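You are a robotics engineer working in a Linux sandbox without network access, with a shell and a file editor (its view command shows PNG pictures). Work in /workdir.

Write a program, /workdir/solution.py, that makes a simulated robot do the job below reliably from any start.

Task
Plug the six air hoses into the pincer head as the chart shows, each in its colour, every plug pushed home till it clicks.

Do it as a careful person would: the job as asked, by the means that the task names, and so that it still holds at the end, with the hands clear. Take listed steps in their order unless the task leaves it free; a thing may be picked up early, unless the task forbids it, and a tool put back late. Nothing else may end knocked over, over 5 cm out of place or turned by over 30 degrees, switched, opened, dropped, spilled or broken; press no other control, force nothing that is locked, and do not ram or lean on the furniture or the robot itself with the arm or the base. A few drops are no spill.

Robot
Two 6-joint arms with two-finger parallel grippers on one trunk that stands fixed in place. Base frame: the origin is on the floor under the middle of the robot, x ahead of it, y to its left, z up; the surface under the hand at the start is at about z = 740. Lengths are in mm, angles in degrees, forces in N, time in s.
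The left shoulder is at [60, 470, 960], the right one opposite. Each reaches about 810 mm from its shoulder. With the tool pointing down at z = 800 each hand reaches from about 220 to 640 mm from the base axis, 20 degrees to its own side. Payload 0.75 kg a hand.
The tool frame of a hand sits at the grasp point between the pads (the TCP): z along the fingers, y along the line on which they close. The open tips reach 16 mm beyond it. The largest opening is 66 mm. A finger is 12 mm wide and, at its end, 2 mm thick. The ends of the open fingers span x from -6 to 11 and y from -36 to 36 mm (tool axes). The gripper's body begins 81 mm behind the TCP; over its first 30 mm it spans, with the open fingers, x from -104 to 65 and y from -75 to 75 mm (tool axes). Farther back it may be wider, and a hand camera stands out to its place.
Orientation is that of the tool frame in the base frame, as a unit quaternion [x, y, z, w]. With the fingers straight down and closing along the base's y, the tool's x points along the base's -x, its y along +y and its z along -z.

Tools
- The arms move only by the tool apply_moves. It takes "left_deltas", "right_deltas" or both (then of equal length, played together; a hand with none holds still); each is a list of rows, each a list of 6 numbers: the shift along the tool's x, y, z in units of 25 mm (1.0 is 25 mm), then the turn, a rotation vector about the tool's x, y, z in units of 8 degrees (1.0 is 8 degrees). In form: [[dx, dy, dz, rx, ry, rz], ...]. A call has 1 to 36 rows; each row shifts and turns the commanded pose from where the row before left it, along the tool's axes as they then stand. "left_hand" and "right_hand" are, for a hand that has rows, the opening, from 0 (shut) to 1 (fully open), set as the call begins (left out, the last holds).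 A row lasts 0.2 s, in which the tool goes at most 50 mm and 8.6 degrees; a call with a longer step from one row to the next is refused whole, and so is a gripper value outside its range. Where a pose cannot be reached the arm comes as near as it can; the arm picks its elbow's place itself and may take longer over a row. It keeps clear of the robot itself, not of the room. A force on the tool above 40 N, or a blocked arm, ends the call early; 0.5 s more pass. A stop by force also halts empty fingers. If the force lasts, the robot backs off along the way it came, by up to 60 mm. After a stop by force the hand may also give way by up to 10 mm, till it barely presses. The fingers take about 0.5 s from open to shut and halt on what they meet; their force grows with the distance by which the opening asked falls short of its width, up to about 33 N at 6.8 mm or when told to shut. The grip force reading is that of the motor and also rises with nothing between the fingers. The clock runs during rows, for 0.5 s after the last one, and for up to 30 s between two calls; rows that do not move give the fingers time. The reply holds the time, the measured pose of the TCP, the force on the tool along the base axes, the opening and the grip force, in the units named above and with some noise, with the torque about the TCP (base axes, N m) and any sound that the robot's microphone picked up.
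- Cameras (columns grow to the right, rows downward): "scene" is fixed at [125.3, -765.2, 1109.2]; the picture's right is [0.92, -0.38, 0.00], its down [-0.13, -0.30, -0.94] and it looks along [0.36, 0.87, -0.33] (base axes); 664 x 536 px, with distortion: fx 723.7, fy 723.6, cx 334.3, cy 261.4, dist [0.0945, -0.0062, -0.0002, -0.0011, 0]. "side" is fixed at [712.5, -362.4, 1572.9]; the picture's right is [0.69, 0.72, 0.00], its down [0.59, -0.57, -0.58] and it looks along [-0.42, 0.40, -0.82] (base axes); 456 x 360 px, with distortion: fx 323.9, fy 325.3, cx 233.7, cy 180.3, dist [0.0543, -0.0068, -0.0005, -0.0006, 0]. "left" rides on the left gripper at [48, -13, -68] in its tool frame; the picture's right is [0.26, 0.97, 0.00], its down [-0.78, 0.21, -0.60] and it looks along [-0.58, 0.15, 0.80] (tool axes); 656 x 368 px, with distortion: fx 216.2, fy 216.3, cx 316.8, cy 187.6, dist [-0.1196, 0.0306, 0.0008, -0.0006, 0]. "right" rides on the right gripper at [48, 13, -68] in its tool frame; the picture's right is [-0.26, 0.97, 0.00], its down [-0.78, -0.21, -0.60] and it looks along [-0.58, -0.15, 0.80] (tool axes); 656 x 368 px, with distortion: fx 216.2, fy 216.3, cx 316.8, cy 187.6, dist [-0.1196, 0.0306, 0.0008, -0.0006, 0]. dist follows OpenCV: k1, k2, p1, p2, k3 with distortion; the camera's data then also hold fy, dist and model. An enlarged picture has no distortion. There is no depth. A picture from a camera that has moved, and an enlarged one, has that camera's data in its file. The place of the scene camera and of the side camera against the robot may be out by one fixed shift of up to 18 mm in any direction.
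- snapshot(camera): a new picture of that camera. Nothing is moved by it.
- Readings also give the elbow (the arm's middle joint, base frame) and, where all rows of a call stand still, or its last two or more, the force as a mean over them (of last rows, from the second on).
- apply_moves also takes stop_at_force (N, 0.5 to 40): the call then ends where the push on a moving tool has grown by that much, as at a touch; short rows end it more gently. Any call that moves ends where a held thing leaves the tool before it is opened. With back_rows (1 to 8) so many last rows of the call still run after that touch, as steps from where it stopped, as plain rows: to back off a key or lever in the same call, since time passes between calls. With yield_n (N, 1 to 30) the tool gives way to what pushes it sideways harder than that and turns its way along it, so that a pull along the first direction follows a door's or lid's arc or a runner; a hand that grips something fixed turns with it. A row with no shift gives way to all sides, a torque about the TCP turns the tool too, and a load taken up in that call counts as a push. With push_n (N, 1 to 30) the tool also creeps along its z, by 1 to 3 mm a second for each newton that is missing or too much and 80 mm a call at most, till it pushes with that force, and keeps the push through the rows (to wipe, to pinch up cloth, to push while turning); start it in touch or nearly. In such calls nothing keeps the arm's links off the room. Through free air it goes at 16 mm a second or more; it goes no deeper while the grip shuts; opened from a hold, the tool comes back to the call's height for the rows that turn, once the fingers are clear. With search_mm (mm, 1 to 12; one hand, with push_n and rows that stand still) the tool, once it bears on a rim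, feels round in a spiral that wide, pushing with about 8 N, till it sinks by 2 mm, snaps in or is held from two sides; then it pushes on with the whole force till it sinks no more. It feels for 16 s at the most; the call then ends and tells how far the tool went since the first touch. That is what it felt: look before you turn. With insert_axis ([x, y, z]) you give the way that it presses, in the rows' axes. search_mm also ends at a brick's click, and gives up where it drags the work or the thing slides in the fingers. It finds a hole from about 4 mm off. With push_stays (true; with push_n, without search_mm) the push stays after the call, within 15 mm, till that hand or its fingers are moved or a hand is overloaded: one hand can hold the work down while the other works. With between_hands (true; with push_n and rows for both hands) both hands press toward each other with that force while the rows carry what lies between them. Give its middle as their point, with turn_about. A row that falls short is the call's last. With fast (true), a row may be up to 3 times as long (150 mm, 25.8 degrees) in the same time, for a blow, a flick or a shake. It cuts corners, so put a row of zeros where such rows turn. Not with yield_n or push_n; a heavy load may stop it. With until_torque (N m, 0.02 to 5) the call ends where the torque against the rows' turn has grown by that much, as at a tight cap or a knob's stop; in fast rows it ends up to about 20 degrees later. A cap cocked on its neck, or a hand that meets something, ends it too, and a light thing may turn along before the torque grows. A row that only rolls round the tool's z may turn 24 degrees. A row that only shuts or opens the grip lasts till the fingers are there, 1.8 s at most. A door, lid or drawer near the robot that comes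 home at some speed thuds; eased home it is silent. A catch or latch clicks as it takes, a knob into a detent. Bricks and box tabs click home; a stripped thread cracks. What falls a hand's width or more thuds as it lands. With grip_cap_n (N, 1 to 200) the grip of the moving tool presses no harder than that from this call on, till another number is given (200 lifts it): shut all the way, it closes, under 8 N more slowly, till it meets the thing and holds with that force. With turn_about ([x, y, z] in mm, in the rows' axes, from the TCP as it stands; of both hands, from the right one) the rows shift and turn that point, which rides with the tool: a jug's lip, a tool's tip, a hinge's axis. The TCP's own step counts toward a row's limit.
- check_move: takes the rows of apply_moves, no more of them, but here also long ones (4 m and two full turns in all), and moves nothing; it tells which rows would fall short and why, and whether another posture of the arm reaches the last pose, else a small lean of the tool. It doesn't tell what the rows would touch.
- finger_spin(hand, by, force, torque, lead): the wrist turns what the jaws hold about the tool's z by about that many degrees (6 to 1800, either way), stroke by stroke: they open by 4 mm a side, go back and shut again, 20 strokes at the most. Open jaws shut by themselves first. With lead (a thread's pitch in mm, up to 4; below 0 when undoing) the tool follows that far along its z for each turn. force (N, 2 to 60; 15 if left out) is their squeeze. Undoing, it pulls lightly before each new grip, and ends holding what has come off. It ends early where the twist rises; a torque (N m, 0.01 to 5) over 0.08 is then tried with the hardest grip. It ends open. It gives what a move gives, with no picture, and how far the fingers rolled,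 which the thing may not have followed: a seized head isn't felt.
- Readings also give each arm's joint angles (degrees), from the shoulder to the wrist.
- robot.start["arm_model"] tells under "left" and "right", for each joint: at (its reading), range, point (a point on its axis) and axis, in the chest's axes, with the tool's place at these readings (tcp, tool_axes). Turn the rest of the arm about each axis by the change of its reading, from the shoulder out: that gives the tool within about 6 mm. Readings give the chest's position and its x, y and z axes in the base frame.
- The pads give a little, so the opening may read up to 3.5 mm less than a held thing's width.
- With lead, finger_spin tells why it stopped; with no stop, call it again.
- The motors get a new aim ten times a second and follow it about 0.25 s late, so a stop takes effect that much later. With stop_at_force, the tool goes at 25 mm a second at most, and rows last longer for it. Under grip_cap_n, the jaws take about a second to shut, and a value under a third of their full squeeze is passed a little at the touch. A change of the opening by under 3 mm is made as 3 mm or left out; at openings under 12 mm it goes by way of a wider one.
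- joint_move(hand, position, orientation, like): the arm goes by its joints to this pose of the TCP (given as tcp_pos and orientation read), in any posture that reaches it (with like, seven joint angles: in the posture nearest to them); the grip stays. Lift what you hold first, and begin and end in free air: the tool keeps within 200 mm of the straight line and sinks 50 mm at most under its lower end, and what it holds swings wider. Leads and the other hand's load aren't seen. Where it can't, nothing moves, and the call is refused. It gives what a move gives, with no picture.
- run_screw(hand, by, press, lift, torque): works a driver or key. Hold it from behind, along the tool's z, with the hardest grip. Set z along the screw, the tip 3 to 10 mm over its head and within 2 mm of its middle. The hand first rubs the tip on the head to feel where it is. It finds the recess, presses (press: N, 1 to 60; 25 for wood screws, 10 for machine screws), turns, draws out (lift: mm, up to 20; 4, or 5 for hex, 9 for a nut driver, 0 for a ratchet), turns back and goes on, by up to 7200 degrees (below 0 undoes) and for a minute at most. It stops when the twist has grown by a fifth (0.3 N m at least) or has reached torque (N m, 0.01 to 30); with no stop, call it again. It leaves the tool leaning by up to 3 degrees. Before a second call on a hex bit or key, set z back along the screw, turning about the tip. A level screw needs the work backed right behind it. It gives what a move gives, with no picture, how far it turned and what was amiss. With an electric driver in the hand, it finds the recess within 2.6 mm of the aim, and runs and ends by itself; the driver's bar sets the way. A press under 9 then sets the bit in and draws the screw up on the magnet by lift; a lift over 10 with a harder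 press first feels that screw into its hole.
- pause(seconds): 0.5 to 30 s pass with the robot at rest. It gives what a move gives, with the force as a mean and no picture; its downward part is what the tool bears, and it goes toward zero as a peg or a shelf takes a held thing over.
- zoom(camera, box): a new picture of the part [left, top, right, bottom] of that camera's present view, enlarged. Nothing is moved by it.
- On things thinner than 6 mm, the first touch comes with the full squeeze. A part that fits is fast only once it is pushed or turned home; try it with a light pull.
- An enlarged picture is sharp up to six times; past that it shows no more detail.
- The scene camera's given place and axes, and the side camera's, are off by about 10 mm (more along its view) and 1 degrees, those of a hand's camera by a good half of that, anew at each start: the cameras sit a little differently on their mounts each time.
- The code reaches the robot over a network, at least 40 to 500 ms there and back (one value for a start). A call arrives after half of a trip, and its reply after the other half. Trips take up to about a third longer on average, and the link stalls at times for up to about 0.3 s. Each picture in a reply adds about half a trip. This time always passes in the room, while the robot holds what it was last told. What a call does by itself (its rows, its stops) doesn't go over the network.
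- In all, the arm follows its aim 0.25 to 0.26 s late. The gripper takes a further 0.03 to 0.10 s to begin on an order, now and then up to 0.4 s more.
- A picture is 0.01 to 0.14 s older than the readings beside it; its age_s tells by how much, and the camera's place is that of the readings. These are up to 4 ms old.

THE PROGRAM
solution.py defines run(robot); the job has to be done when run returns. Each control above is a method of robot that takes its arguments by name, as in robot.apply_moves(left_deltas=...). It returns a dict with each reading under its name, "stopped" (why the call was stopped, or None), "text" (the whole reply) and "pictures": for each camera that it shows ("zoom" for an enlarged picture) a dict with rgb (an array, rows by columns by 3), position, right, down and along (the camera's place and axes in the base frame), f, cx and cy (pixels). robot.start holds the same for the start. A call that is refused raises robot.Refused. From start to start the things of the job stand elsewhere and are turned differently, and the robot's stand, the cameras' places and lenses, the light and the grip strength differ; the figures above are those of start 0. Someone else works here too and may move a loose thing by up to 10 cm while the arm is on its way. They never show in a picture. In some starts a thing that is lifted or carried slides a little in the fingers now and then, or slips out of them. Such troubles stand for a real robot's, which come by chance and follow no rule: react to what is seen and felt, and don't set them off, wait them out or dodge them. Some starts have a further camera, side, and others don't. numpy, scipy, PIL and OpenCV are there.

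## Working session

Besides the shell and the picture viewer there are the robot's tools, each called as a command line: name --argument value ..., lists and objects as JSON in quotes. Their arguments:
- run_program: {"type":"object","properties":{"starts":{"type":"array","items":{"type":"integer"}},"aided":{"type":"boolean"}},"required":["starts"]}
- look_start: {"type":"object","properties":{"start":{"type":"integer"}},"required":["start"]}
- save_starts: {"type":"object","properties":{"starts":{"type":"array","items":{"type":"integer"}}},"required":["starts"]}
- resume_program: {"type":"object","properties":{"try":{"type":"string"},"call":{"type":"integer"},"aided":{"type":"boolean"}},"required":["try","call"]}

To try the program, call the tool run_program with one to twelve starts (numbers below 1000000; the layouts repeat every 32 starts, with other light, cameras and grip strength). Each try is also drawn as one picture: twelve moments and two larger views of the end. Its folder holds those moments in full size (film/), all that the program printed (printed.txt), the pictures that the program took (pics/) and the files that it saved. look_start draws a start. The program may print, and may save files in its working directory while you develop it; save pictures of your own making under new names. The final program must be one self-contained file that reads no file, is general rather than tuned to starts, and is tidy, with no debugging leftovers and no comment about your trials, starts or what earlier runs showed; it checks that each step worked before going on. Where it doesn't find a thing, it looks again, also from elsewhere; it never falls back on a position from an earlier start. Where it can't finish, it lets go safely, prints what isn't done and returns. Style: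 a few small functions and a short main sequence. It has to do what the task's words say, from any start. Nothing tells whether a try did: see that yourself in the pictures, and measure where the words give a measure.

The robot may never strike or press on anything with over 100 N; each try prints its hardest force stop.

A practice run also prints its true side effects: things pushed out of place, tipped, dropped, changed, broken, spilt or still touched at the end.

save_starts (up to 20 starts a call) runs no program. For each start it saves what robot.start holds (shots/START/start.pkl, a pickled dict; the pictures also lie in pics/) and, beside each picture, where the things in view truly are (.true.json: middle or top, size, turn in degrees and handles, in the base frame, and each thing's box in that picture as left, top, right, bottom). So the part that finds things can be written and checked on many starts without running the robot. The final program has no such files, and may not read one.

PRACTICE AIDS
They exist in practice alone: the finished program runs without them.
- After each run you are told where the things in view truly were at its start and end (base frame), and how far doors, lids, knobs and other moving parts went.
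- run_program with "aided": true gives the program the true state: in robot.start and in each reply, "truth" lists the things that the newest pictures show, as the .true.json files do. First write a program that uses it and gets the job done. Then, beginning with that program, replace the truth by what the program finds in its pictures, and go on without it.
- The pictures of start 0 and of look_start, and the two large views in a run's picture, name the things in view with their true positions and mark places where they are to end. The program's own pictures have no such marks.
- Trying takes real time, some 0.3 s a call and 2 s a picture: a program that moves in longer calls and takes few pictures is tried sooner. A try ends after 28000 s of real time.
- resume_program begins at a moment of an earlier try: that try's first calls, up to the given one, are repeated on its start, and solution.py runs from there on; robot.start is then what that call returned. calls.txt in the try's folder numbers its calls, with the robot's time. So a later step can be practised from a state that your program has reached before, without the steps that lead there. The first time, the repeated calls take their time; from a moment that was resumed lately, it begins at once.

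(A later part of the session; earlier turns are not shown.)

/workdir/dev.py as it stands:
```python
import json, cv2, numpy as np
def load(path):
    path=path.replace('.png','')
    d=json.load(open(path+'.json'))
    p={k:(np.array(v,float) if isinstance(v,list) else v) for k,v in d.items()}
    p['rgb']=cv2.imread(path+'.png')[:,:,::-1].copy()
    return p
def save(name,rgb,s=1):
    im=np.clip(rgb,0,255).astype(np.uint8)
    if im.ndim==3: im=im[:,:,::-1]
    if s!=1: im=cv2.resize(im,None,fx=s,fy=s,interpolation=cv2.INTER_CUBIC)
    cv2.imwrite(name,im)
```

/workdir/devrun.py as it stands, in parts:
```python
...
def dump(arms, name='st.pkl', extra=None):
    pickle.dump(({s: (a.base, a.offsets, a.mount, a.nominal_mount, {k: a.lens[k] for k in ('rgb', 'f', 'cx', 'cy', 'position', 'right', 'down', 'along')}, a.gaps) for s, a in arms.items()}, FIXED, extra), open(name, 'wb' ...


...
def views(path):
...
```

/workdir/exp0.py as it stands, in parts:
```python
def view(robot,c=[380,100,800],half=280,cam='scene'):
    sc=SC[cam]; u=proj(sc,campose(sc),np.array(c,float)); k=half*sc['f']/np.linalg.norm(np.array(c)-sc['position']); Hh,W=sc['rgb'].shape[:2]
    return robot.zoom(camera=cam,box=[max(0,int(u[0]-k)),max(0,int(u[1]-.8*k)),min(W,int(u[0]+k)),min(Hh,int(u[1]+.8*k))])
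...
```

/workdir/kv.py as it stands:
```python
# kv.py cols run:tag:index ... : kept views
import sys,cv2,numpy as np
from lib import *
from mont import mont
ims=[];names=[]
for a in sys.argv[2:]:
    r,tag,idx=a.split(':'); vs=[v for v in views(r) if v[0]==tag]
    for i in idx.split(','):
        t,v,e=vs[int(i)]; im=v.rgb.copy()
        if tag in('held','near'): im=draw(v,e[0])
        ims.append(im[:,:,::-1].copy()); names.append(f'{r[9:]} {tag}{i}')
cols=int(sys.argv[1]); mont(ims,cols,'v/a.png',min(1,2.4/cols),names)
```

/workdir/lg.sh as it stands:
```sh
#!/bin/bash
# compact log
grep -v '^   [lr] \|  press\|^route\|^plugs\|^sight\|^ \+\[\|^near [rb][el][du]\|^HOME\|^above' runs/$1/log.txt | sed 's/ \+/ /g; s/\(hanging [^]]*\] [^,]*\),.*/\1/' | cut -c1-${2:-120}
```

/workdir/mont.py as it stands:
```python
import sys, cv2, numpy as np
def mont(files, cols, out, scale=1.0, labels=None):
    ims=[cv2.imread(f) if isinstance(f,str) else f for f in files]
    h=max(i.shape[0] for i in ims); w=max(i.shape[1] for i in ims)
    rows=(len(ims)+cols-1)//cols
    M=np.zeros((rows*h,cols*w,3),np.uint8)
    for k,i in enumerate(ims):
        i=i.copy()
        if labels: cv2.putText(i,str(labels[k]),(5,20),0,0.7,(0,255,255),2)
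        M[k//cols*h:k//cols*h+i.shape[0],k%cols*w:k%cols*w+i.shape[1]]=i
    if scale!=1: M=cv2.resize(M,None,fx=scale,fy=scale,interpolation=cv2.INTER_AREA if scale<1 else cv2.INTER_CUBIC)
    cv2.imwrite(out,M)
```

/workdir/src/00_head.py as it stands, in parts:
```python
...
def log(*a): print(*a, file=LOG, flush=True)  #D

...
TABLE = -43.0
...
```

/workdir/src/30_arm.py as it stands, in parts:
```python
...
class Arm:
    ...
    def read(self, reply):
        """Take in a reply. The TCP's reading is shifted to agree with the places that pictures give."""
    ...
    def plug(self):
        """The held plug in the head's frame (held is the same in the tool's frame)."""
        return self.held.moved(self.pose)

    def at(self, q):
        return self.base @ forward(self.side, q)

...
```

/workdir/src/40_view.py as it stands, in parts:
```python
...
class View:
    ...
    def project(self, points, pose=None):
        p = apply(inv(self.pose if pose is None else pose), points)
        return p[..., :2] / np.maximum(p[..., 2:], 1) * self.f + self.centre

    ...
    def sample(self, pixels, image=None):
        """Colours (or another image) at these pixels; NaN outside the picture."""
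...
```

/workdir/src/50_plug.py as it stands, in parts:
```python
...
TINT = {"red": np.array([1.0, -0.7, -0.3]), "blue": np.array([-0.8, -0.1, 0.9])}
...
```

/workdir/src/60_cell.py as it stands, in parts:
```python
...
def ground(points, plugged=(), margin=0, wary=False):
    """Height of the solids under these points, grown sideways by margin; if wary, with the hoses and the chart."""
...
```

View /workdir/v/a.png

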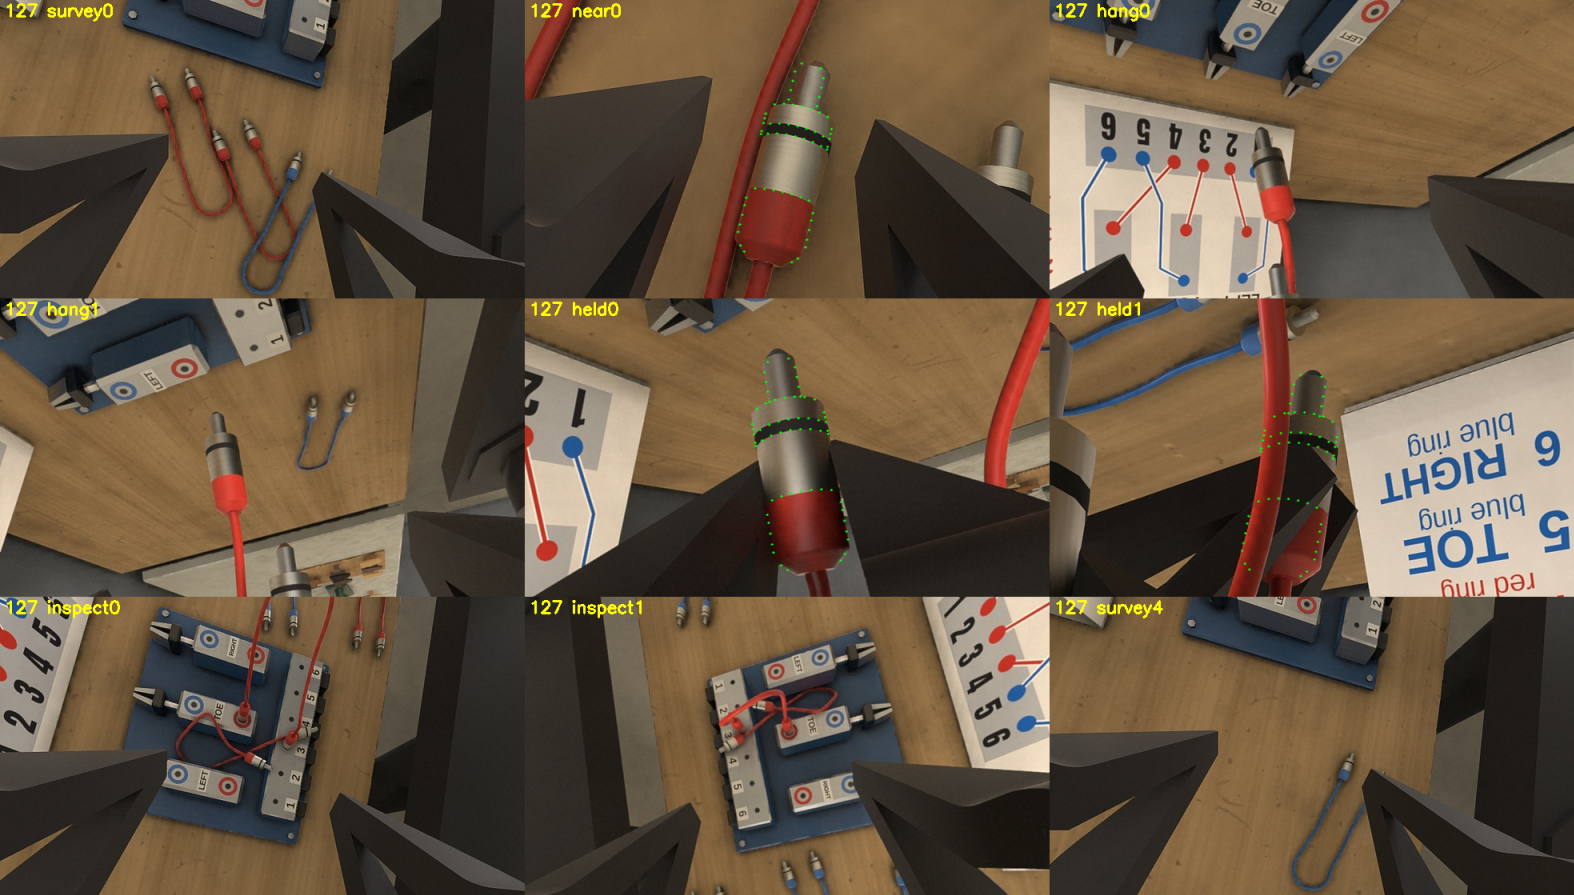

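```bash
cd /workdir; grep -n -B3 -A14 "^shut" runs/062_start127/log.txt | head -40 | cut -c1-200
python3 - <<'E'
import glob,re,numpy as np
rows=[]
for d in sorted(glob.glob('runs/0[456]*_start*')):
    try: L=open(d+'/log.txt').read().split('\n')
    except: continue
    if int(d[5:8])<43: continue
    state=None
    for i,l in enumerate(L):
        if l.startswith('near'): state='near'
        if l.startswith(('hanging','PORT')): state=None
        if l.startswith('shut') and state=='near':
            w=float(re.search(r' w ([\d.]+)',L[i-1]).group(1))
            w2=[float(x) for k in L[i+1:i+4] for x in re.findall(r' w ([\d.]+)',k)]
            rows.append((w,d,w2)); state=None
w=np.array([r[0] for r in rows]); print(len(w),np.percentile(w,[0,1,5,50,95,99,100]))
for r in sorted(rows,reverse=True)[:15]: print(r)
E
```

```text
60-   l 200.1 p [ 62.1 285.8 -14.9] e [0.9 1.1 0.1] F [-3.8  1.4  3.5] q [ -4  29 130  97  36  31] w 24.3 
61-   l 201.7 p [ 61.7 283.9 -29.3] e [ 0.5 -0.8  1.7] F [-6.6  3.1  9.6] q [ -3  32 130 101  36  26] w 24.0 
62-   l 203.5 p [ 62.9 283.7 -29.5] e [ 1.2 -0.3 -0.2] F [-3.2  1.4  5.9] q [ -3  32 130 102  36  25] w 12.7 
63:shut [ 6.5  0.  16.5] [7.4 0.  6.7]
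64-   l 205.5 p [ 60.5 284.2  23.2] e [-2.3  0.6 -7.3] F [ 4.2  0.8 -5. ] q [ -3  22 131  87  35  43] w 12.7 
65-   l 210.7 p [ 57.  286.3 225.9] e [-3.5  2.1 -4.1] F [ 0.9  0.5 -3.4] q [11  2 99  6 73 49] w 12.7 
66-   l 218.7 p [ 52.5 284.3 551.3] e [-8.   0.1  6.3] F [-3.2 -1.2 -4.7] q [-5 -2 51 40 95 50] w 12.7 
67-   l 226.5 p [ -54.6 -122.3  515.2] e [ 3.2 -0.8 -6.2] F [-2.   3.3 -2.6] q [53  5 73 57 33 33] w 12.7 
68-   r 233.8 p [ -91.4 -166.   281.9] e [ 3.4 -0.2 -3.7] F [2.1 4.8 0.8] q [ 67  -4 107 -29  36  40] w 65.9 
69-   r 241.8 p [ -37.7 -190.5  295.6] e [-3.8  1.9 10. ] F [-0.1  0.7  2.1] q [ 40   1 100  44  50 -66] w 65.9 
70-hanging [-27.9 -95.4 215. ] [red[ -12.2 -105.5  213.4]h-110p-86s0.62, red[ -34.2 -168.3  226.6]h-39p-57s0.19, red[ -32.8 -161.5  219.2]h39p-58s0.21, red[ -36.3 -162.5  188. ]h-66p-51s0.16, red[ -37
71-   r 252.2 p [  -8.6 -154.   261.4] e [ 1.  -4.6 -5.7] F [-4.7 -4.7 -1.8] q [ 40  14  87  43  56 -44] w 32.1 
72-   r 253.8 p [  -8.9 -133.3  250.3] e [ 1.1 -0.5 -0.9] F [-3.5 -4.  -1.4] q [ 42  16  86  43  53 -44] w 32.1 
73-   r 255.2 p [ -10.6 -119.6  239. ] e [-0.3  0.2  0.3] F [-4.  -5.  -0.9] q [ 44  18  85  44  51 -44] w 32.1 
74-   r 256.6 p [  -9.4 -110.2  227.7] e [ 1.1 -0.5 -1.3] F [-5.4 -4.4 -0.5] q [ 44  20  84  44  49 -44] w 32.1 
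75-   r 258.4 p [  -9.8 -109.2  227.9] e [-0.4  1.   0.2] F [-4.2 -4.8 -0.2] q [ 45  20  85  44  49 -45] w 12.4 
76:shut [ 8.2 -0.  12.7] [ 7.5 -0.   6.6]
77-   l 263.1 p [-86.   -0.8 236.6] e [-3.8 -5.2  3.2] F [ 1.1 -2.4  0.7] q [ 50  -6 119  43  29 -57] w 12.4 
78-PORT TOE red right 70 8 263.1
79-   r 265.7 p [ 48.6 -46.9 165.6] e [-1.7 -0.8  0. ] F [-5.2 -6.9  0.1] q [ 49  34  74  32  29 -43] w 12.4 
80-   l 265.7 p [-43.3   9.7 223.8] e [-1.4  3.1 -3.4] F [-3.5  3.7 -1.4] q [ 48  -3 118  35  23 -45] w 12.4 
81-held [ 8.2  0.  11.6] tip [23.4  0.3 26. ] ang 43.6 0.7 [0.41, 0.42, 0.43]
82-   l 269.4 p [ -6.8  99.4 196.9] e [ 2.3 -4.3 -2. ] F [ 4.3 -3.8 -0.6] q [ 30  -5 126  58  31 -79] w 12.4 
83-   r 272.8 p [ 54.9 -40.8  53.6] e [4.4 4.  4.7] F [-0.6 -1.1  2.8] q [ 50  46  76  47  20 -60] w 12.4 
84-   r 274.8 p [71.2 15.2 43.8] e [-1.5 -1.1 -5.1] F [-6.6 -9.   0.8] q [ 52  59  52  27  28 -37] w 12.4 
85-   r 277.0 p [67.3  0.5 44.2] e [1.4 3.  6.3] F [ 0.2 -0.1  1.6] q [ 51  55  60  35  23 -45] w 12.4 
86-   r 279.0 p [66.4 -4.  37.5] e [ 0.5 -1.4 -0.3] F [ 0.1 -0.5  2.1] q [ 51  55  61  33  24 -44] w 12.4 
87-   r 281.0 p [65.6 -3.1 37.4] e [-0.3 -0.5 -0.5] F [-1.8 -2.3  2.1] q [ 52  55  61  34  23 -45] w 12.4 
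88-above [-0.2 -0.6  2.5]
89-   r 282.6 p [65.6 -2.8 32.2] e [-0.3 -0.3  0.3] F [-3.3 -4.9  4.1] q [ 51  55  61  36  23 -47] w 12.4 
90-   r 283.9 p [65.6 -2.8 30.7] e [ 3.6  3.4 10.5] F [-2.8 -4.1  7.2] q [ 51  56  61  35  23 -46] w 12.4 
--
199-   r 420.0 p [  65.  -209.2  -15.5] e [-0.5 -1.  -1.6] F [-5.9 -3.   3.1] q [29 47 88 60 47 67] w 24.3 
200-   r 421.4 p [  65.9 -208.   -29. ] e [0.3 0.2 0.9] F [-5.6 -3.1  4.3] q [29 49 88 61 46 64] w 24.6 
201-   r 423.2 p [  66.6 -207.8  -28.7] e [0.7 0.2 0.3] F [-3.9 -2.8  3.2] q [29 48 88 62 46 64] w 12.4 
202:shut [ 8.1 -0.  17.4] [ 7.4 -0.   6.7]
203-   r 425.2 p [  66.7 -207.1   20.8] e [  0.1   0.7 -10.5] F [ 6.4  3.9 -4.3] q [29 42 88 56 49 71] w 12.4 
204-   r 428.7 p [  -4.4 -245.9  227.9] e [-3.5 -1.1 -2.1] F [ 0.6  0.  -3.4] q [45 14 83  1 75 85] w 12.4 
205-   r 436.6 p [  -9.  -251.2  554.6] e [-8.2 -6.3  9.6] F [-5.6 -3.9 -8.8] q [42  4 44  6 83 84] w 12.4 
206-   r 444.4 p [-53.5 -70.6 526.7] e [3.3 0.  5.2] F [-0.3 -1.7  0.7] q [52  7 69 58 33 34] w 12.4 
461 [11.9 12.2 12.2 12.3 12.6 12.6 12.7]
(12.7, 'runs/062_start127', [12.7, 12.7, 12.7])
(12.6, 'runs/062_start145', [12.6, 12.6, 12.6])
(12.6, 'runs/062_start145', [12.6, 12.6, 12.6])
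(12.6, 'runs/062_start124', [12.6, 12.6, 12.6])
(12.6, 'runs/062_start124', [12.6, 12.6, 12.6])
(12.6, 'runs/062_start124', [12.6, 12.6, 12.6])
(12.6, 'runs/062_start124', [12.6, 12.6, 12.6])
(12.6, 'runs/062_start121', [12.6, 12.6])
(12.6, 'runs/062_start119', [12.6, 12.6, 12.6])
(12.6, 'runs/057_start115', [12.6, 12.6, 12.6])
(12.6, 'runs/057_start109', [12.6, 12.6, 12.6])
(12.6, 'runs/057_start100', [12.6, 12.6])
(12.6, 'runs/049_start93', [12.6, 12.6, 12.6])
(12.6, 'runs/049_start86', [12.6, 12.6, 12.6])
(12.6, 'runs/049_start86', [12.6, 12.6, 12.6])
```

```bash
cd /workdir; cat lib.py; cat > t_beside.py <<'E'
from lib import *
from mont import mont
def beside(view, plug):
    along, across = np.meshgrid(np.arange(-2, 12, 2), [-13, -11.5, -10, -8.5, 8.5, 10, 11.5, 13])
    points = plug.at(along[..., None]) + across[..., None] * np.cross(Z, plug.axis) - 4.3 * Z
    colours = np.nan_to_num(view.sample(view.project(points)))
    tints = np.max([colours @ tint for tint in TINT.values()], 0) / (colours.max(-1) + 12)
    return np.median(tints.max(0)), points
rows={'survey':[], 'near':[]}
for d in sorted(glob.glob('runs/0[456]*_start*/views.pks')):
    r=d.split('/')[1]
    if int(r[:3]) not in (43,45,46,49,57,62): continue
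    for i,(t,v,e) in enumerate(views(r)):
        if t=='survey':
            for p in e[0]:
                if p.score>0.4 and ground(p.centre,(),15)<=TABLE and p.centre[0]<315:
                    b,pts=beside(v,p); c=v.project(p.centre)
                    im=v.rgb.copy()
                    crop=cv2.resize(cv2.getRectSubPix(im,(80,80),(float(c[0]),float(c[1]))),None,fx=2.5,fy=2.5,interpolation=cv2.INTER_CUBIC)
                    rows[t].append((b,r,i,crop))
        if t=='near':
            p=e[0]
            if p.score>0.4:
                b,pts=beside(v,p); c=v.project(p.centre)
                rows[t].append((b,r,i,cv2.resize(cv2.getRectSubPix(v.rgb,(400,400),(float(c[0]),float(c[1]))),(200,200))))
pickle.dump(rows,open('v/beside.pkl','wb'))
for t in rows:
    b=np.array([x[0] for x in rows[t]]); print(t,len(b),np.round(np.percentile(b,[1,25,50,75,90,95,98,99,100])*100))
top=sorted(rows['survey'],key=lambda x:-x[0])[:32]+sorted(rows['near'],key=lambda x:-x[0])[:16]
mont([x[3][:,:,::-1].copy() for x in top],8,'v/a.png',1,['%s %.2f'%(x[1][9:],x[0]) for x in top])
E
python3 t_beside.py
```

```text
import glob,os
exec(''.join(open(f).read() for f in sorted(glob.glob('/workdir/src/[0-8]*.py'))).replace("open('log.txt', 'a')","open('/dev/null','w')")+open('/workdir/devrun.py').read())
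from dev import load,save


class FakeRobot:
    def __init__(s,n=0): s.start=pickle.load(open(f'/workdir/shots/{n}/start.pkl','rb'))
def fake(hx,hy):
    arms=both_arms(FakeRobot())
    for a in arms.values(): a.base=frame(p=(-hx,-hy,-783)); a.mount=a.nominal_mount
    return arms
survey 1781 [11. 26. 28. 30. 32. 33. 40. 46. 58.]
near 420 [17. 26. 28. 30. 32. 33. 33. 33. 61.]
```

View /workdir/v/a.png

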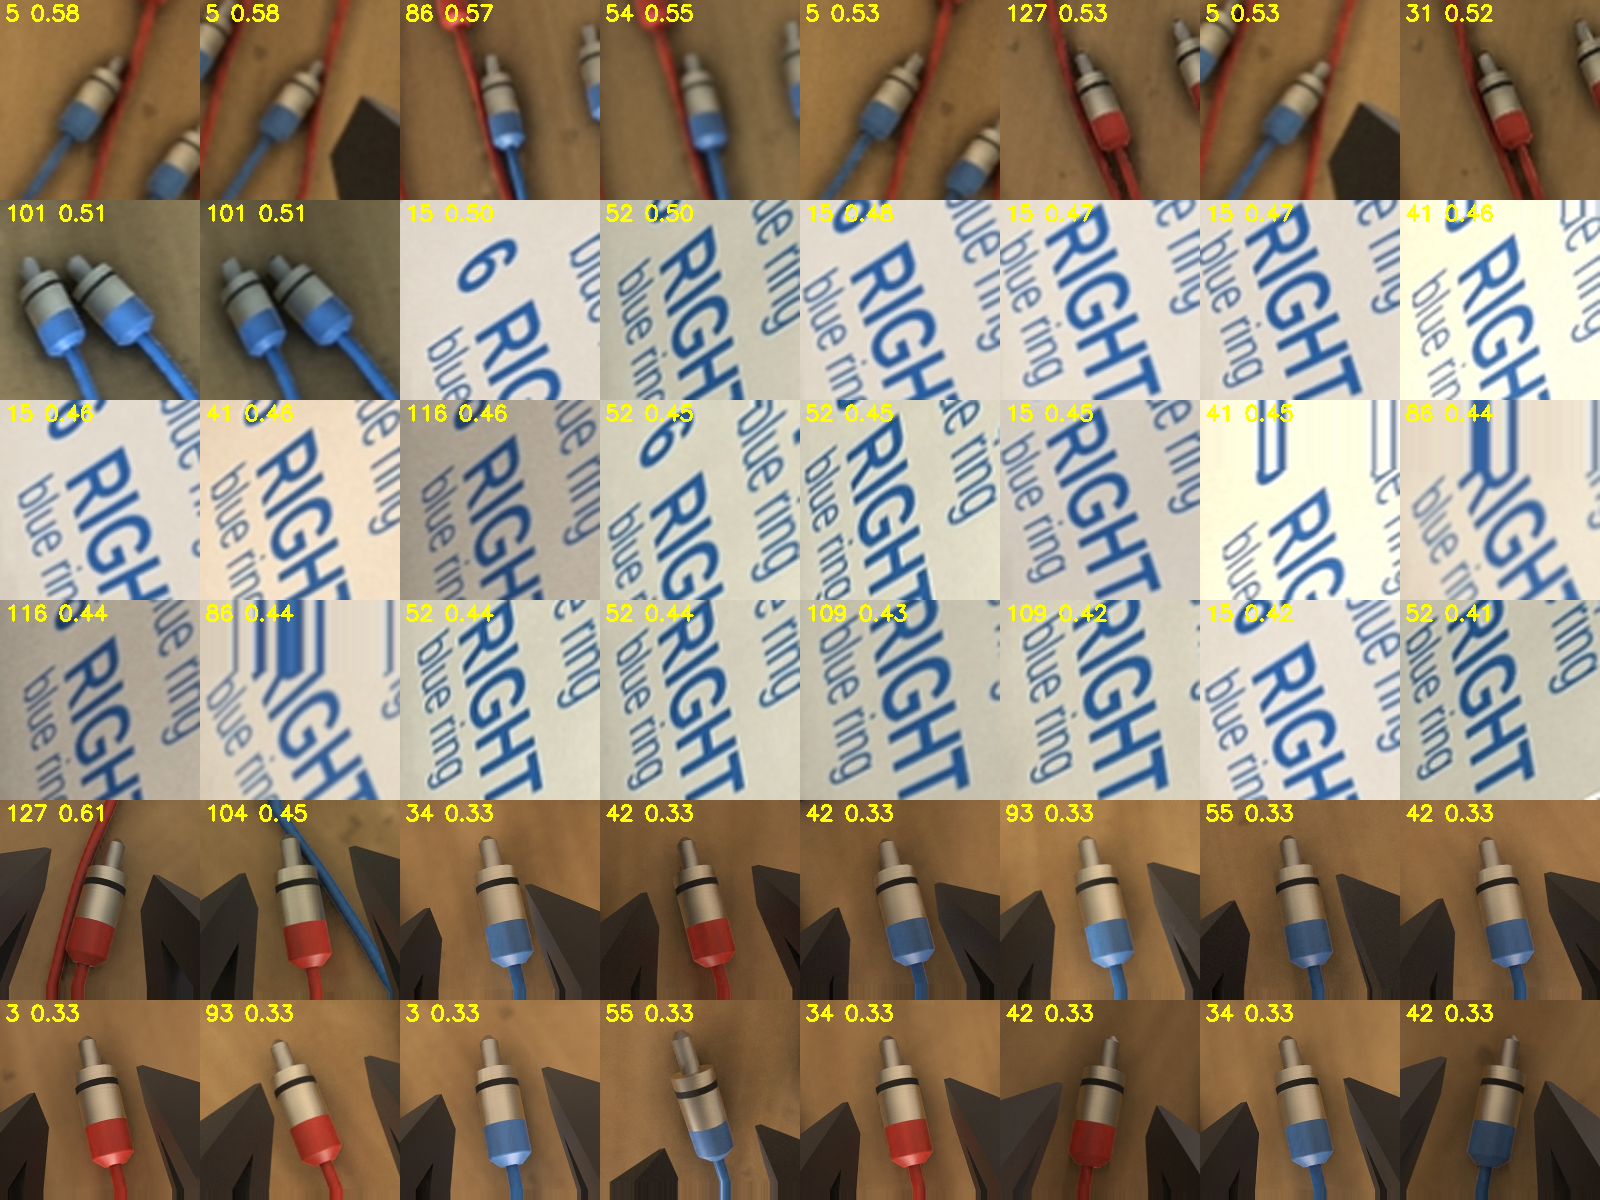

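```bash
cd /workdir; python3 kv.py 4 062_start121:inspect:1,3,5,7 062_start145:inspect:1,3,7,9 062_start127:inspect:1,3,5,7; ./lg.sh 062_start121 | grep -v "^shut\|^held\|^hanging" | head -70;  ./lg.sh 062_start145 | grep -v "^shut\|^held\|^hanging" | sed -n '1,20p;70,120p'
```

```text
cal left 15 [389. -49.8 782.7] [ 6. 4.1 0.3 -0.2 0.3 3.9 -0.3 -0.3 0.1 1.1 -0.3 -3.8 -3.8 -2.7 7.9 0.4 0.1 0.8] res 0.09
cal right 15 [386.6 -57.9 784.2] [ 8.2 12.3 -1.3 -0.3 0.1 4.7 0.2 -0.1 0.1 -3.8 2.6 1.3 4.8 4.8 10.4 0. -0.2 0. ] res 0.
HOSE ('3', 'TOE red') 199.4
near left red[209.7 217.3 -36.2]h-100p1s0.60 (42, 8)
PORT TOE red right 90 4 275.1
started [-0.9 0.3 -7.2]
stands 0.72
PORT 3 left -90 6 309.6
started [-0.4 -1.1 -6.7]
stands 1.05
PORT 3 left -90 6 359.2
contact [-2.2 -2.9 -1.4]
PORT TOE red right 90 6 398.9
contact [ 0.4 2.3 -0.9]
inspect 2.8 3.0 *0.6 1.3 2.9 3.1 3.0 *0.5 3.0 2.6 2.6 2.6
inspect 2.4 2.5 *0.7 2.6 3.1 2.8 2.5 *0.8 3.0 2.8 2.7 2.6
HOSE ('5', 'TOE blue') 453.0
near right blue[ 155.9 -249. -36.2]h91p0s0.59 (42, 0)
PORT TOE blue left -70 22 523.6
started [ 0. 1. -6.6]
stands 1.02
PORT 5 right 90 4 553.7
started [-0.5 0.7 -6.9]
stands 0.70
PORT 5 right 90 4 596.1
contact [ 0.7 1. -1.7]
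PORT TOE blue right 90 11 619.4
contact [ 1. 0.8 -1.4]
inspect 2.7 3.0 *0.7 1.1 *0.8 2.9 3.1 *0.7 0.9 2.6 *0.8 2.7
inspect 1.2 1.3 *0.8 2.5 *0.7 2.8 2.5 *0.8 2.8 1.1 *0.8 2.5
HOSE ('2', 'LEFT red') 667.4
near right red[ -80.3 -187.4 -36.2]h71p0s0.57 (42, 0)
PORT LEFT red left -80 4 747.2
started [-1. 0.1 -7.3]
stands 0.79
PORT 2 right -10 21 785.8
started [-0.1 -0. -6.7]
stands 0.96
PORT 2 left -80 15 831.7
contact [ 1. -0.8 -1.5]
PORT LEFT red left -80 5 857.8
contact [ 0.7 -1.9 -1. ]
inspect 2.9 *0.6 *0.6 1.0 *0.6 3.1 *0.9 *0.6 0.7 2.5 *0.8 2.7
inspect 1.2 *0.8 *0.8 2.6 *0.7 3.0 *0.8 *0.8 3.0 1.0 *0.8 2.7
HOSE ('1', 'LEFT blue') 904.9
near right blue[ 59.3 -221.2 -36.2]h76p0s0.58 (42, 0)
PORT LEFT blue left -90 12 978.5
started [-0.5 0.2 -6.5]
stands 0.91
PORT 1 right 0 29 1016.0
started [ 0.1 0.4 -6.9]
stands 0.96
PORT 1 left -80 9 1066.9
contact [-1. -2.5 -1.6]
PORT LEFT blue left -90 11 1090.9
contact [ 1.4 -0.3 -0.9]
inspect *0.9 *0.5 *0.6 1.0 *0.6 3.0 *1.0 *0.6 0.7 *1.0 *0.8 2.7
inspect *0.9 *0.8 *0.8 2.6 *0.7 2.8 *0.7 *0.8 2.9 *0.9 *0.9 2.6
HOSE ('6', 'RIGHT blue') 1142.0
near left blue[-83.2 186.9 -36.2]h-68p10s0.60 (0, 0)
PORT RIGHT blue right 80 3 1268.2
started [-0. -0. -7.1]
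stands 0.61
PORT 4 left -10 57 1308.3
started [ 1.2 -0.3 -7.2]
stands 0.53
PORT 4 right 20 48 1358.8
PORT 6 right 90 5 1391.6
started [-0. 0.2 -6.7]
stands 0.79
cal left 14 [436.2 -49.7 782.6] [-0.8 -8. 0.4 0. 0.1 0.4 0. 0.1 -0.1 -0.8 1.5 -0.4 -1.7 1.9 3.2 0. -0.1 0.1] res 0.09 0.
cal right 15 [430.2 -43.9 786.9] [ 5. -13.9 -4. 0.2 0.8 -0.1 -0.2 -0.6 -0.4 2.6 2. 0.2 3.2 -3. 2.9 0.4 -0.7 -0.5] res 0.
HOSE ('3', 'TOE red') 192.5
near left red[ 78. 254.7 -36.2]h-107p13s0.58 (0, 0)
PORT TOE red right 80 4 316.0
started [-0.4 -0.1 -7.1]
stands 0.69
PORT 3 left -80 7 347.5
started [ 0.6 0.1 -6.6]
stands 0.89
PORT 3 left -80 7 390.7
contact [ 0.3 -0.5 -2.8]
PORT TOE red right 80 7 433.7
contact [ 0.9 0.8 -0.2]
inspect 2.8 2.9 *0.7 3.3 2.7 1.9 3.1 *0.7 3.4 2.5 2.6 2.8
inspect 2.1 2.1 *0.8 2.1 1.7 1.7 2.1 *0.9 2.5 2.2 2.3 2.3
HOSE ('5', 'TOE blue') 487.9
near left blue[-62.9 215. -36.2]h-80p0s0.58 (42, 0)
PORT TOE blue right 80 14 565.4
started [-0.2 -0.5 -6.7]
started [-0.3 0.4 -7.3]
stands 0.50
PORT 6 right 90 5 1439.2
contact [ 1. 1.3 -1.8]
PORT 6 right 90 5 1469.0
PORT 6 right 90 5 1496.5
TROUBLE the plug in port 6 did not click 1526.3
PORT 6 right 90 5 1528.6
started [ 0.1 2.6 -6.4]
stands 0.98
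PORT 6 right 90 5 1576.6
contact [ 1. 0.5 -1.7]
PORT RIGHT blue right 80 5 1600.3
contact [ 0.2 1.8 -1.2]
inspect *0.9 *0.6 *0.6 3.1 *0.5 *0.8 *1.0 *0.8 3.1 *1.0 *0.8 *0.8
inspect *0.8 *0.8 *0.8 1.5 *0.8 *0.8 *0.8 *0.8 2.7 *0.8 *0.8 *0.7
HOSE ('4', 'RIGHT red') 1647.4
near left red[196.4 202.6 -36.2]h-108p1s0.64 (0, 24)
PORT RIGHT red right 90 14 1774.9
started [ 0. -0.2 -6.7]
stands 0.70
PORT 4 left -10 63 1806.8
started [ 0.1 0.1 -7.3]
stands 0.92
PORT 4 right 0 52 1856.8
contact [-0. 1.5 -1.8]
PORT RIGHT red right 90 14 1890.5
contact [ 0. 1.4 -2.6]
inspect *0.9 *0.6 *0.7 *0.8 *0.6 *0.7 *1.0 *0.8 *0.7 *1.0 *0.9 *0.8
inspect *0.8 *0.8 *0.7 *0.8 *0.9 *0.8 *0.7 *0.8 *0.7 *0.8 *0.8 *0.7
```

View /workdir/v/a.png

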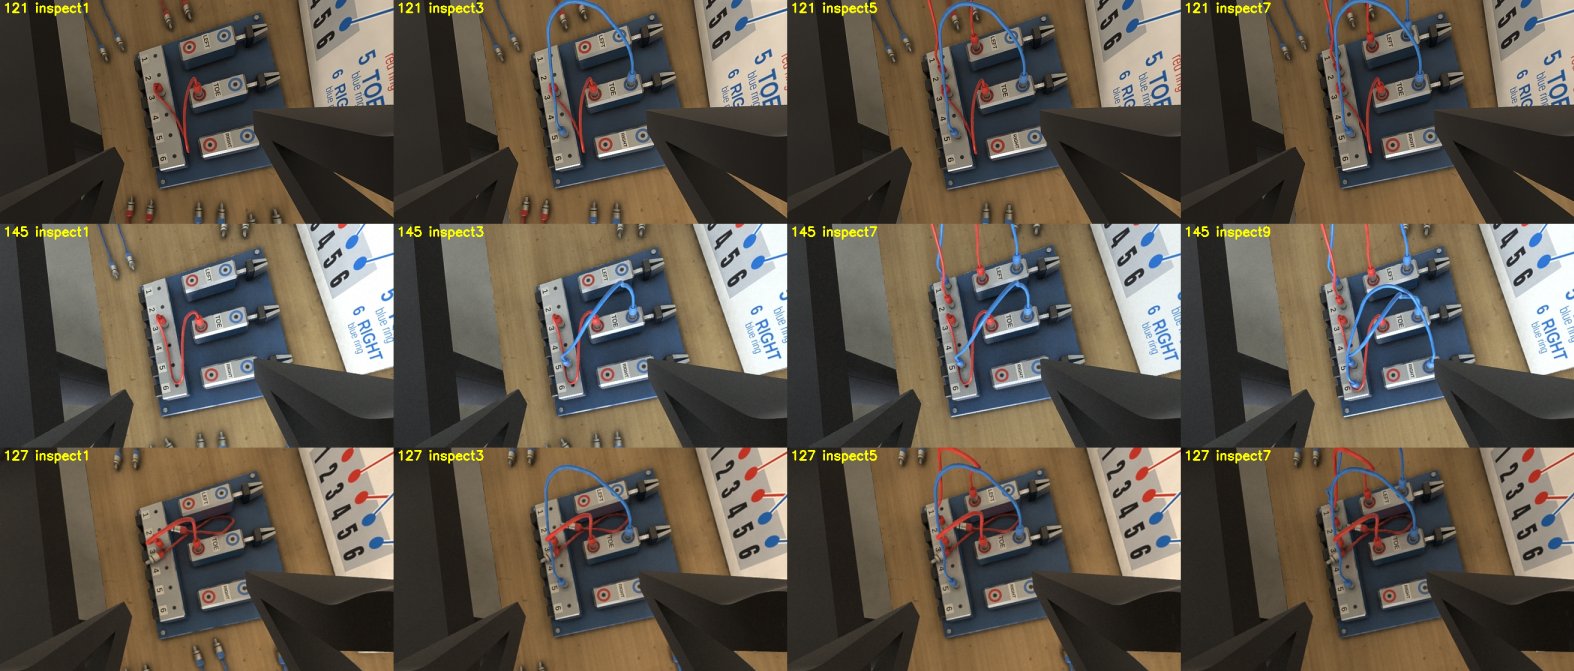

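```bash
cd /workdir; ./lg.sh 062_start121 | grep -v "^hanging" | sed -n '/HOSE (.4/,$p'; grep -n "press\|TROUBLE\|^PORT\|contact\|heard" runs/062_start121/log.txt | sed -n '/PORT RIGHT red/,$p' | cut -c1-150 | head -90; python3 - <<'E'
from lib import *
print([(i,t) for i,(t,v,e) in enumerate(views('062_start121'))][-30:])
E
```

```text
HOSE ('4', 'RIGHT red') 1509.7
near left red[ 77.5 205.7 -36.2]h-81p0s0.52 (42, 0)
shut [ 6.8 -0. 16.8] [ 7.4 -0. 6.7]
shut [ 6.8 -0. 12.9] [ 7.5 -0. 6.7]
PORT RIGHT red right 90 14 1586.4
held [ 9. -0.4 13.6] tip [23.9 0.3 28.4] ang 44.7 1.7 [0.44, 0.45, 0.45]
started [-0.5 0.1 -7.6]
stands 0.71
PORT 4 left -10 50 1624.3
held [ 8.7 -0.1 16.5] tip [24.5 -0.3 30.3] ang 41.1 -0.6 [0.5, 0.51, 0.51]
started [-0.5 -0.5 -6.7]
stands 0.82
PORT 4 right 0 52 1670.5
contact [ 1. 2.1 -1.2]
PORT 4 right 0 52 1719.4
shut [ 8.9 -0. 14. ] [ 7.4 -0. 6.7]
PORT 4 right 0 52 1743.5
TROUBLE the plug in port 4 did not click 1773.8
PORT 4 right 0 52 1776.2
held [ 9.8 0. 14.6] tip [27. 0.4 26.6] ang 34.7 0.9 [0.47, 0.47, 0.47]
started [-0.3 1. -6.8]
stands 0.75
PORT 4 right 0 52 1837.1
contact [ 0.1 1.7 -1.2]
PORT 4 right 0 52 1865.7
shut [ 9.3 -0. 13.9] [ 7.4 -0. 6.7]
PORT 4 right 0 52 1889.6
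TROUBLE the plug in port 4 did not click 1920.1
PORT 4 right 0 52 1922.5
held [12.2 -0. 13.1] tip [30.4 0.2 23.5] ang 30.0 0.5 [0.41, 0.43, 0.44]
started [-0.1 0.5 -6.7]
stands 0.87
PORT 4 right 0 52 1983.5
contact [ 2. 1.1 -1.1]
PORT 4 right 0 52 2014.3
shut [ 8.1 0. 12.8] [7.4 0. 6.7]
PORT 4 right 0 52 2040.4
TROUBLE the plug in port 4 did not click 2070.9
PORT 4 right 0 54 2073.5
held [11.4 -0.1 11.9] tip [30.6 0.3 20.4] ang 23.9 0.9 [0.4, 0.52, 0.52]
started [ 0.2 0.7 -6.8]
stands 1.00
PORT 4 right 0 52 2127.8
contact [ 0.8 2.6 -0.8]
PORT RIGHT red right 90 14 2163.1
contact [ 0.4 0.8 -2.1]
inspect *0.8 *0.6 *0.6 *0.6 *0.5 *0.7 *0.9 *0.8 *0.8 *1.0 *0.8 *0.8
inspect *0.7 *0.8 *0.8 *0.6 *0.8 *0.9 *0.8 *0.9 *0.9 *0.9 *0.8 *0.8
815:PORT RIGHT red right 90 14 1586.4
829:     press 4 sunk 2.7 [0. 0. 0.] 0
831:     press 0 sunk 2.8 [ 0. -0.  0.] 0
833:     press 8 sunk 1.0 [0. 0. 0.] 0
835:     press 12 sunk 2.6 [ 0.1 -0.3  0. ] 0
837:     press 0 sunk 2.2 [-0. -0.  0.] 0
844:PORT 4 left -10 50 1624.3
858:     press 4 sunk 2.3 [0. 0. 0.] 0
860:     press 0 sunk 2.4 [-0. -0.  0.] 0
862:     press 8 sunk 2.4 [0. 0. 0.] 0
864:     press 0 sunk 2.5 [-0.  0.  0.] 0
873:PORT 4 right 0 52 1670.5
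882:contact [ 1.   2.1 -1.2]
884:     press 8 sunk 2.1 [0. 0. 0.] 0
886:     press 14 sunk 3.9 [ 0.9 -0.6  0. ] 0
888:     press 19 sunk 5.8 [ 0.8 -0.7  0. ] 0
890:     press 23 sunk 6.1 [-0.   0.2  0. ] 0
892:     press 25 sunk 6.1 [-0.   0.2  0. ] 2
894:     press 26 sunk 6.2 [-0.   0.2  0. ] 4
896:     press 28 sunk 6.4 [-0.   0.2  0. ] 2
898:     press 0 sunk 2.5 [-0.  0.  0.] 0
903:PORT 4 right 0 52 1719.4
911:     press -6 sunk -0.2 [0. 0. 0.] 0
913:     press -10 sunk -2.0 [0. 0. 0.] 2
915:     press -14 sunk -12.9 [0. 0. 0.] 4
917:     press 0 sunk -9.5 [-0. -0.  0.] 0
919:PORT 4 right 0 52 1743.5
936:TROUBLE the plug in port 4 did not click 1773.8
938:PORT 4 right 0 52 1776.2
955:     press 4 sunk 1.4 [0. 0. 0.] 0
957:     press 0 sunk 1.4 [ 0. -0.  0.] 0
959:     press 8 sunk 3.1 [0. 0. 0.] 0
961:     press 0 sunk 3.0 [-0.  0.  0.] 0
970:PORT 4 right 0 52 1837.1
977:contact [ 0.1  1.7 -1.2]
979:     press 8 sunk 2.8 [0. 0. 0.] 0
981:     press 14 sunk 3.8 [ 0.2 -1.   0. ] 0
983:     press 19 sunk 4.8 [-0.8 -1.8  0. ] 0
985:     press 23 sunk 5.8 [-1.5 -2.5  0. ] 0
987:     press 25 sunk 6.5 [-1.5 -2.5  0. ] 2
989:     press 0 sunk 3.5 [-0. -0.  0.] 0
994:PORT 4 right 0 52 1865.7
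1002:     press -6 sunk -0.2 [0. 0. 0.] 0
1004:     press -10 sunk -2.8 [0. 0. 0.] 2
1006:     press -14 sunk -16.6 [0. 0. 0.] 4
1008:     press 0 sunk -9.7 [-0. -0.  0.] 0
1010:PORT 4 right 0 52 1889.6
1027:TROUBLE the plug in port 4 did not click 1920.1
1029:PORT 4 right 0 52 1922.5
1046:     press 4 sunk 2.0 [0. 0. 0.] 0
1048:     press 0 sunk 2.0 [ 0. -0.  0.] 0
1050:     press 8 sunk 2.8 [0. 0. 0.] 0
1052:     press 0 sunk 2.7 [-0. -0.  0.] 0
1061:PORT 4 right 0 52 1983.5
1069:contact [ 2.   1.1 -1.1]
1071:     press 8 sunk 2.3 [0. 0. 0.] 0
1073:     press 14 sunk 4.0 [ 0.3 -1.1  0. ] 0
1075:     press 19 sunk 5.2 [ 1.  -2.5  0. ] 0
1077:     press 23 sunk 5.6 [ 0.6 -2.3  0. ] 0
1079:     press 25 sunk 6.1 [ 0.6 -2.3  0. ] 2
1081:     press 0 sunk 3.6 [-0. -0.  0.] 0
1086:PORT 4 right 0 52 2014.3
1095:     press -6 sunk -0.3 [0. 0. 0.] 0
1097:     press -10 sunk -1.6 [0. 0. 0.] 2
1099:     press -14 sunk -13.5 [0. 0. 0.] 4
1101:     press 0 sunk -10.4 [-0. -0.  0.] 0
1103:PORT 4 right 0 52 2040.4
1120:TROUBLE the plug in port 4 did not click 2070.9
1122:PORT 4 right 0 54 2073.5
1136:     press 4 sunk 1.8 [0. 0. 0.] 0
1138:     press 0 sunk 1.8 [ 0. -0.  0.] 0
1140:     press 8 sunk 3.0 [0. 0. 0.] 0
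1142:     press 0 sunk 2.9 [-0.  0.  0.] 0
1151:PORT 4 right 0 52 2127.8
1159:contact [ 0.8  2.6 -0.8]
1161:     press 8 sunk 2.1 [0. 0. 0.] 0
1163:     press 14 sunk 3.2 [0.2 0.  0. ] 0
1165:     press 19 sunk 4.0 [ 0.5 -1.   0. ] 0
1167:     press 23 sunk 5.1 [ 1.  -2.1  0. ] 0
1169:     press 25 sunk 5.3 [ 1.  -2.1  0. ] 2
1170:   r 2156.3 p [ -3.7 -19.6  46. ] e [ 7.  21.3 36.6] F [-2.8  2.5 33.5] q [ 66  34 101 -68  46 118] w 2.7  heard: snap
1171:     press 26 sunk 9.4 [ 1.  -2.1  0. ] 4
1173:     press 0 sunk 6.3 [ 0. -0.  0.] 0
1179:PORT RIGHT red right 90 14 2163.1
1189:contact [ 0.4  0.8 -2.1]
1191:     press 8 sunk 1.7 [0. 0. 0.] 0
1193:     press 14 sunk 3.2 [-0.3 -0.   0. ] 0
1194:   r 2191.9 p [ 68.  -99.9  46.6] e [12.8  8.5 25.4] F [-1.2 -1.9 23.6] q [  23   33  103   70   46 -119] w 2.6  heard: snap
1195:     press 19 sunk 7.4 [-0.8  0.   0. ] 0
1197:     press 0 sunk 5.6 [-0.  0.  0.] 0
[(78, 'stands'), (79, 'inspect'), (80, 'inspect'), (81, 'survey'), (82, 'survey'), (83, 'near'), (84, 'hang'), (85, 'hang'), (86, 'held'), (87, 'held'), (88, 'above'), (89, 'stands'), (90, 'held'), (91, 'held'), (92, 'above'), (93, 'stands'), (94, 'held'), (95, 'held'), (96, 'above'), (97, 'stands'), (98, 'held'), (99, 'held'), (100, 'above'), (101, 'stands'), (102, 'held'), (103, 'held'), (104, 'above'), (105, 'stands'), (106, 'inspect'), (107, 'inspect')]
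```

```bash
cd /workdir; python3 kv.py 3 062_start121:above:-4,-3,-2,-1 062_start121:stands:-4,-3,-2,-1 062_start121:inspect:-2
```

```text
(no output)
```

View /workdir/v/a.png

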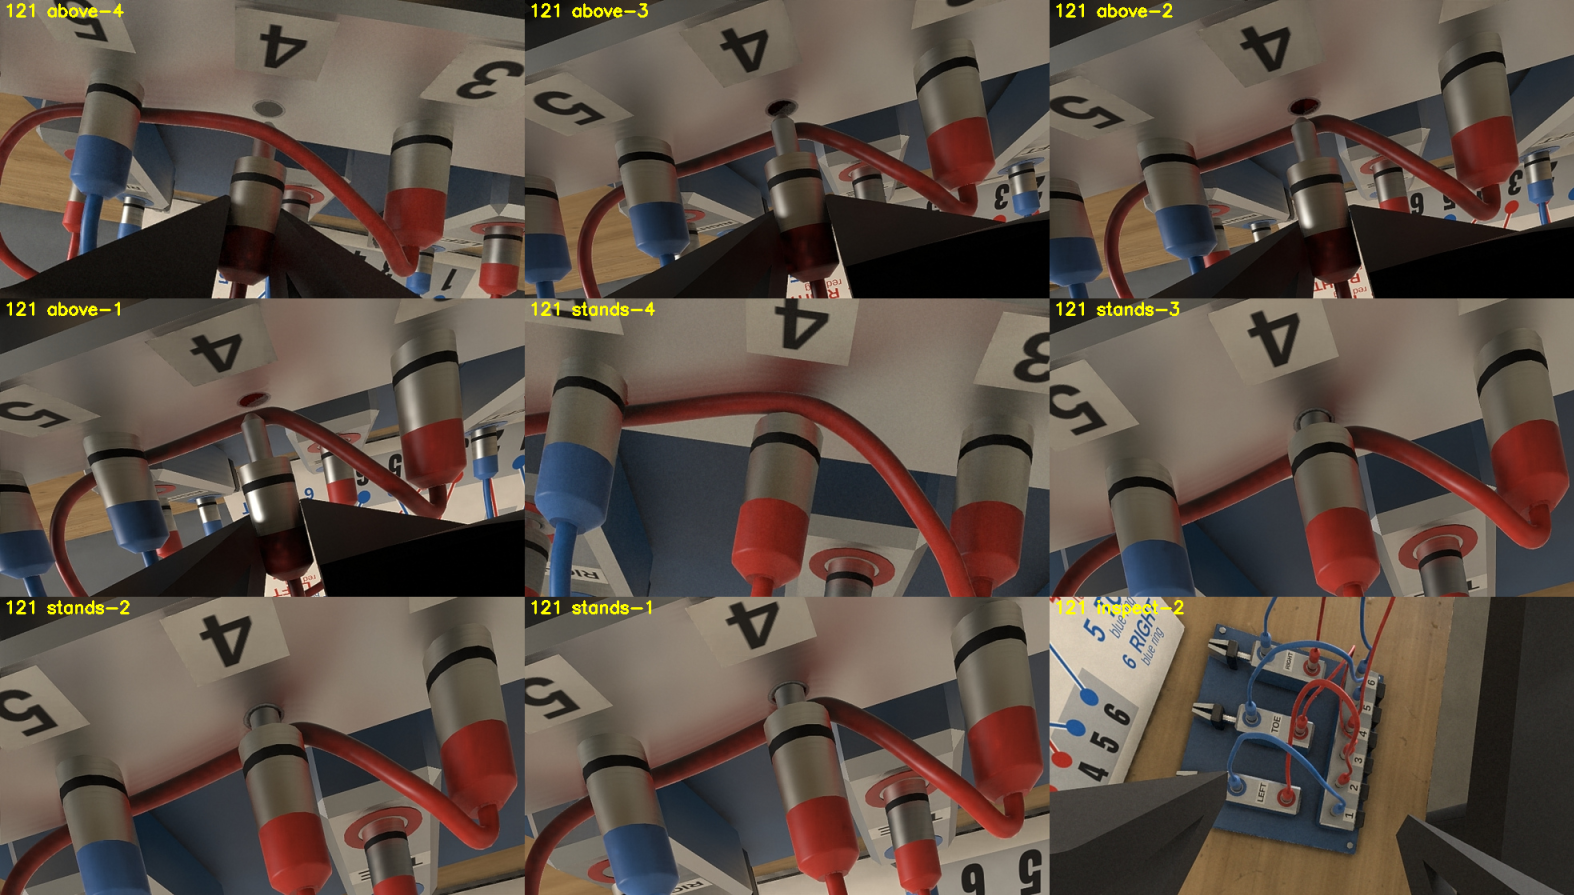

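```bash
cd /workdir; ls runs/062_start121 | head -20; cat first.py; cat e_slump.py | head -60; ls runs | sed 's/_start.*//' | uniq -c | tail -22
```

```text
calls.txt
film
film.png
log.txt
pics
printed.txt
solution.py
st.pkl
views.pks
# first.py k : inspection view after the k-th hose in all recent tries, with how it was made
import sys,re
from lib import *
from mont import mont
k=int(sys.argv[1]); rows=[]
for d in sorted(sum((glob.glob(f'runs/{r}_*') for r in sys.argv[2:]),[])):
    L=open(d+'/log.txt').read().split('HOSE')
    if len(L)<k+2: continue
    L=L[k+1]; near=re.findall(r'^near (left|right) (\S+\[.*?\])h(-?\d+)\S* \((-?\d+), (-?\d+)\)',L,re.M); ports=re.findall(r'^PORT (.*?) (left|right) (-?\d+)',L,re.M)
    nh=len(re.findall('^hanging',L,re.M))
    key=f"{near[-1][0][0].upper()}{near[-1][3]},{near[-1][4]} h{nh} "+' '.join(f'{p[0][:1]}{p[2]}' for p in ports[:-2])
    vs=[x for x in views(d[5:]) if x[0]=='inspect']
    if len(vs)<2*k+2: continue
    v=vs[2*k+1][1]; c=v.project(np.array([50,0,30.])).astype(int)
    rows.append((key,d[5:].replace('_start','/'),cv2.getRectSubPix(v.rgb,(196,230),(float(c[0]),float(c[1])))[:,:,::-1].copy()))
rows.sort(key=lambda r:r[0])
ims=[]
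for key,n,im in rows:
    im=np.vstack([np.zeros((32,196,3),np.uint8),im]); cv2.putText(im,key,(2,12),0,.42,(0,255,255),1,16); cv2.putText(im,n,(2,27),0,.42,(255,255,255),1,16); ims.append(im)
mont(ims,8,'v/a.png',1,['']*len(ims))


def run(robot):
    arms = restore(robot, '/workdir/runs/057_start113/st.pkl')
    print(list(FIXED))
    def wrap(name):
        old = globals()[name]
        def new(arm, *a, **k):
            r = old(arm, *a, **k)
            for cam in FIXED: peek(arm, [30, 0, 110], 210, cam)
            log('PEEK', name)
            return r
        globals()[name] = new
    for n in ('catch', 'measure', 'feel_for_port', 'let_go', 'shut_behind'): wrap(n)
    connect(arms, CHART)
    inspect(arms)
      1 041
      1 042
     12 043
     12 044
     12 045
     12 046
      1 047
      1 048
     12 049
      1 050
      1 051
      1 052
      1 053
      1 054
      1 055
      1 056
     12 057
      1 058
      1 059
      1 060
      1 061
     12 062
```

```bash
cd /workdir; python3 first.py 0 049 057 062
```

```text
(no output)
```

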